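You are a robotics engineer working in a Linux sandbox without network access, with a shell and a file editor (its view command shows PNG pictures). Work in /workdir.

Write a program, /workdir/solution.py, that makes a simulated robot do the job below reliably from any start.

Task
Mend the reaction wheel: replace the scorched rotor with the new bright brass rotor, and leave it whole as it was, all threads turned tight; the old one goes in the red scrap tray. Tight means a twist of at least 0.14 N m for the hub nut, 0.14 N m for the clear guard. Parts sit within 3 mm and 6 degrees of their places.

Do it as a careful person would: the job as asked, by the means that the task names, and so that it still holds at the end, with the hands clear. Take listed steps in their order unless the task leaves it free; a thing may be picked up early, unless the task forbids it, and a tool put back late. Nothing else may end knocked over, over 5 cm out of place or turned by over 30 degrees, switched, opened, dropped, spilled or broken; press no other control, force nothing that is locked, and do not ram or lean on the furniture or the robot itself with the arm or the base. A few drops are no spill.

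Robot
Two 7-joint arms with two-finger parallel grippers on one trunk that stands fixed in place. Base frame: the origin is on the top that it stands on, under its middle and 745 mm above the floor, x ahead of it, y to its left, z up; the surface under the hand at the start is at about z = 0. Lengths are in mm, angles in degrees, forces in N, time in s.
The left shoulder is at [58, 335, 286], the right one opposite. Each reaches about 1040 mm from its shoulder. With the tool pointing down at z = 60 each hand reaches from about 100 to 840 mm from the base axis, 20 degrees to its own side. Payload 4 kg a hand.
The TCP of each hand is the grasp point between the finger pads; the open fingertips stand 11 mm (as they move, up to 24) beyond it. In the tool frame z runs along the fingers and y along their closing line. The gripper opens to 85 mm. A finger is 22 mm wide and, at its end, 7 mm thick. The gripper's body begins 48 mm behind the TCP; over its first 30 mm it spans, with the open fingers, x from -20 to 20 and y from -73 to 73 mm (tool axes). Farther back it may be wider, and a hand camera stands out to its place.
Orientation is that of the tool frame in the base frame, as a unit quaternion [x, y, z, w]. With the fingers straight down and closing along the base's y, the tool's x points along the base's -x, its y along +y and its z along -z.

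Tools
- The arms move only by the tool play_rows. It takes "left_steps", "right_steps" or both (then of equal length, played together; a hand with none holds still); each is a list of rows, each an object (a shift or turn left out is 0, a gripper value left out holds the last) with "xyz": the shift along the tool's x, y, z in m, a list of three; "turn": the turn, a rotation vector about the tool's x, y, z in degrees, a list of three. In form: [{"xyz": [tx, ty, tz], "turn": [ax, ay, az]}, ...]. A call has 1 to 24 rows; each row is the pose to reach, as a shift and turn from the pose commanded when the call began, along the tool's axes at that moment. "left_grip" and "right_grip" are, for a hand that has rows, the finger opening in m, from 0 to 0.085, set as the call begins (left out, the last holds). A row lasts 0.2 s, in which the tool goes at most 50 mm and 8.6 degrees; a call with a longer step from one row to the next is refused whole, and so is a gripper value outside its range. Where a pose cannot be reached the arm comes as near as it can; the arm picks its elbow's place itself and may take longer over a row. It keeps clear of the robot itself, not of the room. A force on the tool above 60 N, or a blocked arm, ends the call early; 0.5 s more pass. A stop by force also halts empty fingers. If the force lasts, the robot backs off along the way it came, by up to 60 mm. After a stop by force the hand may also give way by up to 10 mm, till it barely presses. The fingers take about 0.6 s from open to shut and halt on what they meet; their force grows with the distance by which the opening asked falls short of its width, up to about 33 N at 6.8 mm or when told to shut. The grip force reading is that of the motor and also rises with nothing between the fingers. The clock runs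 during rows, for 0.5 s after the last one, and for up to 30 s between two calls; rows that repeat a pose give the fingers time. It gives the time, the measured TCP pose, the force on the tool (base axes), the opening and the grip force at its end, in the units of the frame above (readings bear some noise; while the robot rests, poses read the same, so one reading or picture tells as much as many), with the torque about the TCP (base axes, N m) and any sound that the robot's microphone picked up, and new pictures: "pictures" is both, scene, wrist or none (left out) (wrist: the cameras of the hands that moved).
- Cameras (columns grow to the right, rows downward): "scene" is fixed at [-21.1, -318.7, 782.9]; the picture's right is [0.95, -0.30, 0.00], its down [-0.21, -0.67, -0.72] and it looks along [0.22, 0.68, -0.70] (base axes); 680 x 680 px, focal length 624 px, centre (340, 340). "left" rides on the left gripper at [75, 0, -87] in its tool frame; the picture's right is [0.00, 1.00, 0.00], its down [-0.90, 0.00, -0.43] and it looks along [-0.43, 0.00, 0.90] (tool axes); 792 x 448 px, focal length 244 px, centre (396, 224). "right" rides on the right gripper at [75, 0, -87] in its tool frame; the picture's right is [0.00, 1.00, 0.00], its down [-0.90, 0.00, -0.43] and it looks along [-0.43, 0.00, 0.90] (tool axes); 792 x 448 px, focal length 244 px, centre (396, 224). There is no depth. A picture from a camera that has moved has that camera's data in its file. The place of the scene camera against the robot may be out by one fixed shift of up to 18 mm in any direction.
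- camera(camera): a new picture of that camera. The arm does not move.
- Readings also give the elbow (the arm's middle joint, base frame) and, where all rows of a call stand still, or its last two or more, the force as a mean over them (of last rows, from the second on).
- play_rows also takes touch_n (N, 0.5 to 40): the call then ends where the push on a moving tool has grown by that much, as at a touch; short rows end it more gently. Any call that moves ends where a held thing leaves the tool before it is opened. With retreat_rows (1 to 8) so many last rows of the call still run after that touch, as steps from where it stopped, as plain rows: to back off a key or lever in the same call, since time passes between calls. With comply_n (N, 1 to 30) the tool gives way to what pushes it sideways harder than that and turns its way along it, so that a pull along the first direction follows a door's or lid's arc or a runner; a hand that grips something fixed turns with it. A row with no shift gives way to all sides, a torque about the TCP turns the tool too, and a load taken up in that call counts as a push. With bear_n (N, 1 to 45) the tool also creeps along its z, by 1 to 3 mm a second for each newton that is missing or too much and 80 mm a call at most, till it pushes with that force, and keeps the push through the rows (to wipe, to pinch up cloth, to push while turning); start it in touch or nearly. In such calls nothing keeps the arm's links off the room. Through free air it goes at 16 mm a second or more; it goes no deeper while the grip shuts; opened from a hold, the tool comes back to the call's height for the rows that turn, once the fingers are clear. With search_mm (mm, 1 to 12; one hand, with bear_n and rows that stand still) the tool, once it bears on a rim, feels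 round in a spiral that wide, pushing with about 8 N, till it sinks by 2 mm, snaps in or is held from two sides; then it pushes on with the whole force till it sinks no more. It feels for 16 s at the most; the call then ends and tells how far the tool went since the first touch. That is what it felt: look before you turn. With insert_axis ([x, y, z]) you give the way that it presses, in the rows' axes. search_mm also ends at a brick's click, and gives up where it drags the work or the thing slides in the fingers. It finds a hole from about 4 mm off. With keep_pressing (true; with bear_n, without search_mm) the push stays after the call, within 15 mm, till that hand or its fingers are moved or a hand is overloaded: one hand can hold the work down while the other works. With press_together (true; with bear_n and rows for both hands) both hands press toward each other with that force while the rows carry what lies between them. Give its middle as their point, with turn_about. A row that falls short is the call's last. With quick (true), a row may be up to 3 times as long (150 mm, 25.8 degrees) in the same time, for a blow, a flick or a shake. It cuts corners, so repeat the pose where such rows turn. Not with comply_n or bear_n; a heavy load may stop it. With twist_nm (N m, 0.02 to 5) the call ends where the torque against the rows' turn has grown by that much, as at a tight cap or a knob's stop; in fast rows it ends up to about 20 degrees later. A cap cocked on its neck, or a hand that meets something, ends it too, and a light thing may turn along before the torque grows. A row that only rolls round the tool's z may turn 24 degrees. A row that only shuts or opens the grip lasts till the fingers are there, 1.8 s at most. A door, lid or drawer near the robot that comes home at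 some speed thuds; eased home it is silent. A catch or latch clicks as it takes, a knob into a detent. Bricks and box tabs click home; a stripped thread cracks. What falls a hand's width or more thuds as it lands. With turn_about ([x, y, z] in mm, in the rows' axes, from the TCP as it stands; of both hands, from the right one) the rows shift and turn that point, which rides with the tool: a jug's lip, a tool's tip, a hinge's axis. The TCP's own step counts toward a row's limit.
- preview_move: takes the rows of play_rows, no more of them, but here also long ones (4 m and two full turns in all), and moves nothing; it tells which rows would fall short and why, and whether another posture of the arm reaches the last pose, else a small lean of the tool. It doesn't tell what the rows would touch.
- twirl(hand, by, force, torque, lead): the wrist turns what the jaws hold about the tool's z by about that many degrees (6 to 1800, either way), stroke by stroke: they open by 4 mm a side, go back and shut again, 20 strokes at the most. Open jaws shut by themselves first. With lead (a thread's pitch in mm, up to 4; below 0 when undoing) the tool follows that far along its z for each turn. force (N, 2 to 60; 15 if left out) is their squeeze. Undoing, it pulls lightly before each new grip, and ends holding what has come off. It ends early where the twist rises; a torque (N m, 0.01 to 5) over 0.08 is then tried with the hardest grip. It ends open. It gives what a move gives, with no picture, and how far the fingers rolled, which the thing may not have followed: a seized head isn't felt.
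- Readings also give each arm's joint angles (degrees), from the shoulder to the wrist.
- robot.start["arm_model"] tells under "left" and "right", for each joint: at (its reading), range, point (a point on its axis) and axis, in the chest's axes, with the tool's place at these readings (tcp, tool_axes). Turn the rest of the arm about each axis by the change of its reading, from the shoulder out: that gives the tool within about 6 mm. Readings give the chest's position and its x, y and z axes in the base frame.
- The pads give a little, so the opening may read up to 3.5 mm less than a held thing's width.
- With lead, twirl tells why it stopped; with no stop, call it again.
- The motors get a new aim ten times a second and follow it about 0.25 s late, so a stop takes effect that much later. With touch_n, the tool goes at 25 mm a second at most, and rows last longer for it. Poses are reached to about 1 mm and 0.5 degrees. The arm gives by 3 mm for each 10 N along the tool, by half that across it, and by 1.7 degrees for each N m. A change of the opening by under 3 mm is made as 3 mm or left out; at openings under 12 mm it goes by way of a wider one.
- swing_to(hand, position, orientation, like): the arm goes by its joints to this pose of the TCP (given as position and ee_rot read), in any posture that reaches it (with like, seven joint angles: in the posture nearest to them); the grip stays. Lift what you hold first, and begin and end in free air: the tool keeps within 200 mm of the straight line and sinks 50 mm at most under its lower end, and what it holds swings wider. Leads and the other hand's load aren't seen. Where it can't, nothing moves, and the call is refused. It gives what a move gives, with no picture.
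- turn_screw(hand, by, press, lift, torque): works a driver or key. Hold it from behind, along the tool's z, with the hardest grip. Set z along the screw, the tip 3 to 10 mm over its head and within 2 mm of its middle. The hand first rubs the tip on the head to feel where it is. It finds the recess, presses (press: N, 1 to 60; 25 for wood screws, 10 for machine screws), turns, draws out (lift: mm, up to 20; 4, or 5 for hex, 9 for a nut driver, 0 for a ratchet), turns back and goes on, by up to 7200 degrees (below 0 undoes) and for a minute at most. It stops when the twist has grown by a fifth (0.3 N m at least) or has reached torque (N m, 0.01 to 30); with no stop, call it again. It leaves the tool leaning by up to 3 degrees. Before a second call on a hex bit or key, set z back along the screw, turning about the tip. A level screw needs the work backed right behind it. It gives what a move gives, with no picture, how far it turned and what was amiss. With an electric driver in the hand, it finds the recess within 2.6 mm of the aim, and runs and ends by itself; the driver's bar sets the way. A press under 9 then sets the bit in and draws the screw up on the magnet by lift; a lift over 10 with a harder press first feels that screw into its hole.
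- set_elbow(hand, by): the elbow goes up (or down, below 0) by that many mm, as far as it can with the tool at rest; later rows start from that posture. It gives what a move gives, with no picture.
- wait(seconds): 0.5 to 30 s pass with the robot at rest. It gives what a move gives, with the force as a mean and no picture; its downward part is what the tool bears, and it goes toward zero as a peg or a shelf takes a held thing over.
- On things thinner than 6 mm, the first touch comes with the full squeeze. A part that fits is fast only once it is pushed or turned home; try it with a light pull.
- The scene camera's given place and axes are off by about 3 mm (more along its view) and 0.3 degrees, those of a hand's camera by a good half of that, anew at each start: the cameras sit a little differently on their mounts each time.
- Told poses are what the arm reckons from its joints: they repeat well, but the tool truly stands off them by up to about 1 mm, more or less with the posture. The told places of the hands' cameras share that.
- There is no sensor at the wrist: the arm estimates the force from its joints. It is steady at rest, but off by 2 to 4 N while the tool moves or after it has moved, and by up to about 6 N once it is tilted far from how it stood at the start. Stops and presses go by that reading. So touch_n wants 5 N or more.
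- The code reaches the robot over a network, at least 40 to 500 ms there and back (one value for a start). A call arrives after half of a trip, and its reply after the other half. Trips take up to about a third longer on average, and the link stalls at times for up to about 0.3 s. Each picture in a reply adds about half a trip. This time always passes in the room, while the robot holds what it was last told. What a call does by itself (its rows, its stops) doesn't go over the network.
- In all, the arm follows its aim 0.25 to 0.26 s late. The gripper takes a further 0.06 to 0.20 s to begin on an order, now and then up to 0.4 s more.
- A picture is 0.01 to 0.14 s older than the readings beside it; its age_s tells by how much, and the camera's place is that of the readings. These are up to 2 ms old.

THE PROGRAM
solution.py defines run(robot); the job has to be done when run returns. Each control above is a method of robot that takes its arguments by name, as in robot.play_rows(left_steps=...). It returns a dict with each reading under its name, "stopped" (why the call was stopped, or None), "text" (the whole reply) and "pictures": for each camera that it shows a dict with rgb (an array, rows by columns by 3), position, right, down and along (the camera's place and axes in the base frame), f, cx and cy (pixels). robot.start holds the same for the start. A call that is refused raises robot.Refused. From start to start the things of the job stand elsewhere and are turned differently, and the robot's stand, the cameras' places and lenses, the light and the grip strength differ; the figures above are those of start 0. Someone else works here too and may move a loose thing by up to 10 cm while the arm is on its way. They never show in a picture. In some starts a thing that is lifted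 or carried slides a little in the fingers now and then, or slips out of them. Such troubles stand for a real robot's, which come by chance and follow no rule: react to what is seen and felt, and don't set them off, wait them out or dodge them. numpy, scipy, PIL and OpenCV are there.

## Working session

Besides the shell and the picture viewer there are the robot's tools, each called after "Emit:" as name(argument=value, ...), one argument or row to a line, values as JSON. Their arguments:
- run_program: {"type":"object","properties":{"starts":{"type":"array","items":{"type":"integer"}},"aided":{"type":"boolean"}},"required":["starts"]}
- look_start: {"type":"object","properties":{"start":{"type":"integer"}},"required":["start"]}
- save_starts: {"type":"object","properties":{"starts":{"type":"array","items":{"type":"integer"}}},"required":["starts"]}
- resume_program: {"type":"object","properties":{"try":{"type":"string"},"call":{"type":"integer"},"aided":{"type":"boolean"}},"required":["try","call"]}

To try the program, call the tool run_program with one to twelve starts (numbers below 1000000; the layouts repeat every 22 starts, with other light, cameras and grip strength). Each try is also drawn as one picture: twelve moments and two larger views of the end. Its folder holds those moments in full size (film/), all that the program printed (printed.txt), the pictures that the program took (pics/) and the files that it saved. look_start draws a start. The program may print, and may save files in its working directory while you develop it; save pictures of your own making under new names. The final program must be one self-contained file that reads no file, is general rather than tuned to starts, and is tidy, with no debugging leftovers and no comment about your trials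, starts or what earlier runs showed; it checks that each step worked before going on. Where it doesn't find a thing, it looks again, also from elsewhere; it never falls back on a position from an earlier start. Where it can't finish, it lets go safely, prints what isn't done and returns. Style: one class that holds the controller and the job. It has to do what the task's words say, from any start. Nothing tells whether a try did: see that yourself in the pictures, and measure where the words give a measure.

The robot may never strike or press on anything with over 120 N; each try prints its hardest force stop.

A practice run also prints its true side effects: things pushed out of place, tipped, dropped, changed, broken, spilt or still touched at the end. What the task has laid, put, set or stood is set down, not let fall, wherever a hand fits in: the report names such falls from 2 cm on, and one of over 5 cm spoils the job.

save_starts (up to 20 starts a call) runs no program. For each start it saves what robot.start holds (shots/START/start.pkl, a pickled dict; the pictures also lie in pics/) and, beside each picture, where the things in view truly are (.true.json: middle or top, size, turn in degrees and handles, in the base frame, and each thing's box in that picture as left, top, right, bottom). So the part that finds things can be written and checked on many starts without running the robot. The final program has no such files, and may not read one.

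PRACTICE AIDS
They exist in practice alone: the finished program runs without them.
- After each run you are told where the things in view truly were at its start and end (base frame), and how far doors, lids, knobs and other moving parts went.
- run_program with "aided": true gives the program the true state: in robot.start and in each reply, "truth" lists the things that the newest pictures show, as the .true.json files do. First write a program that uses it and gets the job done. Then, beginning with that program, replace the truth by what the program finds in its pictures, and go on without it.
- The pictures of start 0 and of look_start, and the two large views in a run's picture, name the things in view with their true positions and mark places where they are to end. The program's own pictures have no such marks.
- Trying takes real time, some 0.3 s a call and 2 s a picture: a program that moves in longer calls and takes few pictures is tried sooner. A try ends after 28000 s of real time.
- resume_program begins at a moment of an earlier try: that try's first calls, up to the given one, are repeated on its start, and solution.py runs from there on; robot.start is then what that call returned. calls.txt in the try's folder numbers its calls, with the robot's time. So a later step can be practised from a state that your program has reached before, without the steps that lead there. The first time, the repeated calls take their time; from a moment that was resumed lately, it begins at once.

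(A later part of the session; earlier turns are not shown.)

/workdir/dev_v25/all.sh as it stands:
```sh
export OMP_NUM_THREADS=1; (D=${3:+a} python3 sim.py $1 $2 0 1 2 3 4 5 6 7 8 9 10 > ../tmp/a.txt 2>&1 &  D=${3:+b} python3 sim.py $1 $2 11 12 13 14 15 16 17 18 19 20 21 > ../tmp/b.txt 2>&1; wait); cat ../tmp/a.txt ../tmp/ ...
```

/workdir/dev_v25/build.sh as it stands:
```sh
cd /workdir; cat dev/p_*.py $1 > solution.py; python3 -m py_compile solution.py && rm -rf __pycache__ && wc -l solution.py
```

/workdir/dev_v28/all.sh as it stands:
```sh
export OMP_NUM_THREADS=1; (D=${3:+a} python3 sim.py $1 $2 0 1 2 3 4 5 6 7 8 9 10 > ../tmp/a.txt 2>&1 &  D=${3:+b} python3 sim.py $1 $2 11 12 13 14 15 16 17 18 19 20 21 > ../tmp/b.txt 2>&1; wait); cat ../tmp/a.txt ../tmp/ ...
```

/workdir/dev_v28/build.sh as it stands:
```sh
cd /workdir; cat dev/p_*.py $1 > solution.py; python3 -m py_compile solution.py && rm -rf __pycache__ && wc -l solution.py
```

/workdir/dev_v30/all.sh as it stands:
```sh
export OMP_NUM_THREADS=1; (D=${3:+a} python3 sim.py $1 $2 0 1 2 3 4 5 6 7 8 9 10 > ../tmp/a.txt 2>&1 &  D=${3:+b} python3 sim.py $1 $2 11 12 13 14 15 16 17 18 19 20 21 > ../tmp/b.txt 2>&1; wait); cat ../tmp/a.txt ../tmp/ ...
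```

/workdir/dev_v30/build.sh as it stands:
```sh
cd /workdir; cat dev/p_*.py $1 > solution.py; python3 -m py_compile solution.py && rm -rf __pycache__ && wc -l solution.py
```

```bash
cd /workdir/dev; cat sim.py | cut -c1-260
```

```text
"""planning-only simulator: python3 sim.py seed0 nseeds [layouts...]  (V=1 verbose)"""
from data import *
import sys,time,os,io,contextlib,traceback
LAY=pickle.load(open('/workdir/tmp/layouts.pkl','rb'))
if LAY[10]['leaflet'] is None: LAY[10]['leaflet']=np.array([-132.6,-426.5,89.4])
VERB=os.environ.get('V')
class FR:
    class Refused(Exception): pass
class Sim(Mender):
    def __init__(s,n,seed,pm=0.0,pd=0.0):
        r=FR();r.start=load(n);super().__init__(r);s.now=dict(s.now);s.L=LAY[n];s.rng=np.random.default_rng(seed*100+n)
        s.W={NEW:np.r_[s.L['brass'],0]};s.Wt=s.L['tray'].copy();s.Ww=s.L['wheel'].copy();s.t=0;s.pm,s.pd=pm,pd;s.ev=[];s.carry=0;s.top=0;s.high=0;s.moves=s.drops=0;s.trace=[]
        s.pic={h:r.start['pictures'][h] for h in HANDS};s.black=np.zeros((448,792,3),np.uint8);s.parked=[]
    def say(s,*a):
        if VERB: print(f'{s.t:.0f}',*a,file=sys.stderr)
    def freeplace(s,xy,name):
        p=np.array([[*xy,2.]]);lo=s.loose;s.loose={k:v for k,v in s.W.items() if k!=name}
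        g=min(s.off_things(p)[0],s.off_robot('left',p)[0],s.off_robot('right',p)[0],s.bare(p[:,:2])[0]+10);s.loose=lo
        return g-PARTS[name].radius
    def play(s,places,turns,opening=None,free=True,**lim):
        h=s.hand;at0=s.aim[h][0];k=len(places)-1;stop=None
        if s.held:
            d=np.linalg.norm(np.diff(np.r_[at0[None],places],axis=0),axis=1);s.carry+=d.sum();ft=places[:,2]-s.fingertip(PARTS[s.held].width)-PARTS[s.held].tip
            far=np.linalg.norm(places[:,:2]-s.wheel[:2],axis=1)>100;s.high+=0.2*np.sum((ft>55)&far);s.top=max(s.top,ft.max());s.trace.append(places)
            if d.sum()>30 and s.drops<2 and s.rng.random()<s.pd:
                k=s.rng.integers(len(places));xy=places[k,:2]+s.rng.normal(0,8,2)
                if s.freeplace(xy,s.held)>0: s.W[s.held]=np.r_[xy,0];s.drops+=1;stop='drop';s.ev.append(f'drop {s.held} {xy.round()}');s.say(s.ev[-1])
                else: k=len(places)-1
        s.t+=0.2*(k+1)+0.8;s.aim[h]=places[k],turns[k];s.now.update({f'{h}_position':places[k].copy(),f'{h}_ee_rot':turns[k].as_quat(),'time':s.t})
        if opening is not None: s.now[f'{h}_gripper_width']=opening
        if stop: name,s.held=s.held,None;s.loose[name]=np.r_[places[k,:2],0];s.resync();raise Dropped(name)
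    def detours(s,*a):
        r=super().detours(*a);s.nd=getattr(s,'nd',0)+1;s.say('detours',len(r));return r
    def reachable(s,way): return True
    def mind_elbow(s): pass
    def snap(s):
        h=s.hand;st=s.robot.start;q=s.pic[h];R0=Rot.from_quat(st[h+'_ee_rot']);at,R1=s.measured(h);D=R1*R0.inv()
        p=dict(q,rgb=s.black,position=at+D.apply(q['position']-np.array(st[h+'_position'])),**{k:D.apply(q[k]) for k in('right','down','along')})
        return s.view(h,p)
    def seen(s,v,pts): return np.isfinite(s.sample(v,v.logs[...,0],np.float32(pts)[None]))[0]
    def recognise(s,views,sure):
        s.wheel,s.tray,s.leaflet=s.Ww.copy(),s.Wt.copy(),s.L['leaflet'];s.loose={NEW:s.W[NEW].copy()};return True
    def table_map(s,views): return s.L['table']
    def spot_wheel(s,v,p): return s.Ww.copy()
    def fit_wheel(s,views,p,calibrate=False):
        n=sum(s.seen(v,[[*s.Ww[:2]+SCREW_RADIUS*unit(s.Ww[2]+a),13] for a in range(45,360,90)]).sum() for v in views)
        return s.Ww.copy() if n>=2*len(views) else None
    def find_wheel(s,*a): return 1,s.Ww.copy()
    def find_tray(s,views,mid,reach):
        g=s.grid((0,0),60,20)[...,:2].reshape(-1,2)*[1,.8];pts=np.c_[s.Wt[:2]+g[:,:1]*unit(s.Wt[2])+g[:,1:]*unit(s.Wt[2]+90),np.full(len(g),20)]
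        return float(max(s.seen(v,pts).mean() for v in views)>.55),s.Wt.copy()
    def blobs(s,views,blob,mid,reach,count=6):
        name=[k for k,b in BLOBS.items() if b==blob][0];return [(1,s.W[name][:2].copy())] if name in s.W else []
    def refresh(s,v): pass
    def see_part(s,view,name,mid,heights):
        if name not in s.W: return None
        f=s.W[name];pts=np.c_[f[:2]+PARTS[name].radius*unit(np.arange(0,360,20)),np.full(18,f[2]+5)]
        return f.copy() if abs(f[:2]-mid[:2]).max()<140 and f[2] in heights and s.seen(s.snap(),pts).mean()>.6 else None
    def vacant(s,v,mid,r):
        return all(np.linalg.norm(mid[:2]-f[:2])>r+PARTS[k].radius+2 for k,f in s.W.items())
    def maybe_move(s,name):
        if name in s.W and s.W[name][2]==0 and s.moves<2 and s.rng.random()<s.pm:
            for _ in range(50):
                xy=s.W[name][:2]+s.rng.uniform(30,100)*unit(s.rng.uniform(0,360))
                if s.freeplace(xy,name)>10: s.W[name]=np.r_[xy,0];s.moves+=1;s.ev.append(f'move {name} {xy.round()}');s.say(s.ev[-1]);return
    def sight_part(s,name,*a):
        s.maybe_move(name);return super().sight_part(name,*a)
    def take(s,name,foot,*a):
        s.maybe_move(name);s.foot=foot;s.say('take',s.hand,name,foot,a);return super().take(name,foot,*a)
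    def clasp(s,name):
        ok=name in s.W and np.linalg.norm(s.W[name]-s.foot)<8 or name in s.stack and name not in s.W
        if not ok: raise Trouble('the fingers did not get '+name)
        s.W.pop(name,None);s.grip(PARTS[name].width-1)
    def lower(s,pose,force=6):
        if s.held: s.shift(s.raised(6.5,pose),2.5);return 6.5
        s.shift(pose,2.5)
    def set_down(s,foot,*a,**k):
        name=s.held;r=super().set_down(foot,*a,**k);s.say('set_down',s.hand,name,foot,r)
        if r: s.W[name]=s.loose[name].copy();s.parked.append((name,foot))
        return r
    def unscrew(s,name): s.t+=130;s.rise[name]=PARTS[name].thread;s.shift(s.wheel_pose(name,s.rise[name],s.span[1]))
    def tighten(s,name): s.t+=130;s.tight.add(name);s.rise[name]=0.;s.shift(s.wheel_pose(name,0,s.span[0]));s.draw_back(name)
    def leave(s):
        s.rested=True
        try: s.rest()
        except Trouble: s.rested=False
def one(n,seed,pm,pd):
    m=Sim(n,seed,pm,pd);buf=io.StringIO();c=time.process_time()
    with contextlib.redirect_stdout(buf):
        try: m.mend()
        except Exception: print(traceback.format_exc()[-400:])
    L=buf.getvalue().strip().split('\n');ok=L[-1].startswith('The wheel is') and m.rested
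    sb=[l.replace('Setback: ','') for l in L[:-1]]
    print(f"{n:2d}/{seed} {'ok  ' if ok else 'FAIL'} {m.main[0] if m.main else '-'} t={m.t:.0f} cpu={time.process_time()-c:.0f} carry={m.carry:.0f} top={m.top:.0f} high={m.high:.0f}s parks={len(m.parked)-4} det={getattr(m,'nd',0)}",m.ev if not ok or VERB else 
    return m
def draw(m,size=620):
    im=np.full((size,size,3),255,np.uint8);sc=size/1500;P=lambda p:(int(size/2-p[1]*sc),int(size/2-(p[0]-100)*sc))
    cells,room=m.table
    for c in cells[::2,::2][room[::2,::2]>3]: cv2.circle(im,P(c),2,(225,225,225),-1)
    box=lambda pl,a,b0,b1,col:cv2.polylines(im,[np.int32([P(pl[:2]+x*unit(pl[2])+y*unit(pl[2]+90)) for x,y in((-a,b0),(a,b0),(a,b1),(-a,b1))])],True,col,2)
    box(m.wheel,60,-60,60,(255,0,0));box(m.tray,65,-50,50,(0,0,255));box(m.leaflet,210,0,195,(0,140,0))
    for h in HANDS: cv2.circle(im,P(m.shoulder[h]),int(49*sc),(0,0,0),-1 if h==m.main else 2)
    cv2.circle(im,P((0,0)),int(50*sc),(0,0,0),1);cv2.circle(im,P(m.L['brass']),int(28*sc),(0,200,220),-1)
    for t in m.trace: cv2.polylines(im,[np.int32([P(p) for p in t])],False,(200,120,200),1)
    for k,f in m.parked: cv2.circle(im,P(f),int(PARTS[k].radius*sc),(0,0,0),1);cv2.putText(im,k[0],P(f),0,.4,(0,0,0))
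    return im
if __name__=='__main__':
    s0,ns=int(sys.argv[1]),int(sys.argv[2]);ims=[]
    for seed in range(s0,s0+ns):
        for n in [int(a) for a in sys.argv[3:]] or range(22):
            m=one(n,seed,*((0,0) if seed==0 else (.2,.1)))
            if os.environ.get('D'): ims.append(draw(m,500));cv2.putText(ims[-1],str(n),(5,25),0,.8,(0,0,0),2)
    if ims:
        while len(ims)%4: ims.append(ims[0]*0)
        cv2.imwrite('/workdir/tmp/'+os.environ['D']+'.png',np.vstack([np.hstack(ims[k:k+4]) for k in range(0,len(ims),4)]))
```

```bash
cd /workdir/dev; sed -i 's/def take(s,name,foot,\*a):/def take(s,name,foot,*a,**k):/; s/return super().take(name,foot,\*a)/return super().take(name,foot,*a,**k)/; s/def clasp(s,name):/def clasp(s,name,spare=0):/; s/    def refresh(s,v): pass/    def refresh(s,v): pass\n    def find_lie(s,*a): return 0,np.zeros(3),np.array([0,0,1.])/' sim.py; (time sh all.sh 0 2) 2>&1 | cut -c1-150 | awk '{print}' | grep -v "^$" | head -50
```

```text
 0/0 ok   r t=783 cpu=17 carry=3729 top=85 high=0s parks=0 det=1 0 
 1/0 ok   l t=810 cpu=19 carry=2993 top=88 high=0s parks=1 det=0 0 
 2/0 ok   l t=823 cpu=19 carry=3311 top=88 high=0s parks=1 det=0 0 
 3/0 ok   r t=831 cpu=21 carry=3729 top=96 high=9s parks=1 det=1 0 
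 4/0 ok   r t=773 cpu=16 carry=2820 top=88 high=0s parks=0 det=0 0 
 5/0 ok   l t=847 cpu=21 carry=3351 top=96 high=1s parks=2 det=0 0 
 6/0 ok   r t=831 cpu=20 carry=3084 top=88 high=0s parks=1 det=0 0 
 7/0 ok   l t=823 cpu=20 carry=3331 top=88 high=0s parks=1 det=0 0 
 8/0 ok   r t=863 cpu=22 carry=4967 top=96 high=11s parks=2 det=0 0 
 9/0 ok   l t=783 cpu=16 carry=3202 top=88 high=0s parks=0 det=0 0 
10/0 ok   r t=832 cpu=21 carry=3852 top=88 high=0s parks=2 det=0 0 
 0/1 ok   r t=776 cpu=16 carry=3570 top=85 high=0s parks=-1 det=1 1 
 1/1 ok   l t=817 cpu=19 carry=3031 top=88 high=0s parks=0 det=0 2 
 2/1 ok   l t=824 cpu=18 carry=3344 top=88 high=0s parks=1 det=0 1 
 3/1 ok   r t=889 cpu=25 carry=4665 top=179 high=14s parks=2 det=3 2 
 4/1 ok   r t=785 cpu=18 carry=2779 top=88 high=0s parks=0 det=0 1 
 5/1 ok   l t=842 cpu=22 carry=3352 top=96 high=1s parks=1 det=0 1 
 6/1 ok   r t=837 cpu=21 carry=3048 top=88 high=0s parks=0 det=0 3 
 7/1 ok   l t=913 cpu=26 carry=4364 top=88 high=0s parks=2 det=0 4 
 8/1 ok   r t=919 cpu=27 carry=5511 top=99 high=12s parks=3 det=0 3 
 9/1 ok   l t=783 cpu=16 carry=3202 top=88 high=0s parks=0 det=0 0 
10/1 ok   r t=837 cpu=21 carry=3872 top=88 high=0s parks=2 det=0 1 
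11/0 ok   r t=812 cpu=20 carry=3746 top=87 high=0s parks=1 det=0 0 
12/0 ok   r t=833 cpu=19 carry=4884 top=120 high=11s parks=1 det=0 0 
13/0 ok   l t=773 cpu=16 carry=2508 top=87 high=0s parks=0 det=0 0 
14/0 ok   l t=814 cpu=20 carry=3322 top=88 high=0s parks=1 det=0 0 
15/0 ok   l t=842 cpu=21 carry=3950 top=88 high=0s parks=2 det=0 0 
16/0 ok   l t=810 cpu=20 carry=3244 top=88 high=0s parks=1 det=0 0 
17/0 ok   l t=841 cpu=23 carry=3407 top=88 high=0s parks=2 det=0 0 
18/0 ok   r t=842 cpu=22 carry=3228 top=96 high=2s parks=2 det=0 0 
19/0 ok   r t=823 cpu=19 carry=3525 top=88 high=0s parks=1 det=0 0 
20/0 ok   r t=834 cpu=21 carry=4298 top=202 high=10s parks=1 det=2 0 
21/0 ok   r t=820 cpu=18 carry=3176 top=88 high=1s parks=1 det=0 0 
11/1 ok   r t=827 cpu=20 carry=3959 top=87 high=0s parks=1 det=0 2 
12/1 ok   r t=849 cpu=21 carry=5027 top=96 high=11s parks=0 det=0 3 
13/1 ok   l t=794 cpu=17 carry=2636 top=87 high=0s parks=0 det=0 2 
14/1 ok   l t=832 cpu=22 carry=3574 top=88 high=0s parks=0 det=0 4 
15/1 ok   l t=847 cpu=24 carry=3633 top=88 high=0s parks=1 det=0 3 
16/1 ok   l t=811 cpu=20 carry=3141 top=88 high=0s parks=1 det=0 2 
17/1 ok   l t=875 cpu=24 carry=3326 top=88 high=0s parks=2 det=0 2 
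18/1 ok   r t=887 cpu=25 carry=3668 top=98 high=3s parks=2 det=0 3 
19/1 ok   r t=823 cpu=19 carry=3525 top=88 high=0s parks=1 det=0 0 
20/1 ok   r t=831 cpu=22 carry=4248 top=202 high=10s parks=0 det=2 3 
21/1 ok   r t=912 cpu=24 carry=4149 top=88 high=1s parks=3 det=0 2 
real	7m37.336s
user	14m55.870s
sys	0m0.687s
```

```bash
cd /workdir; sh dev/build.sh dev/tmp_probe.py
```

```text
1732 solution.py
```

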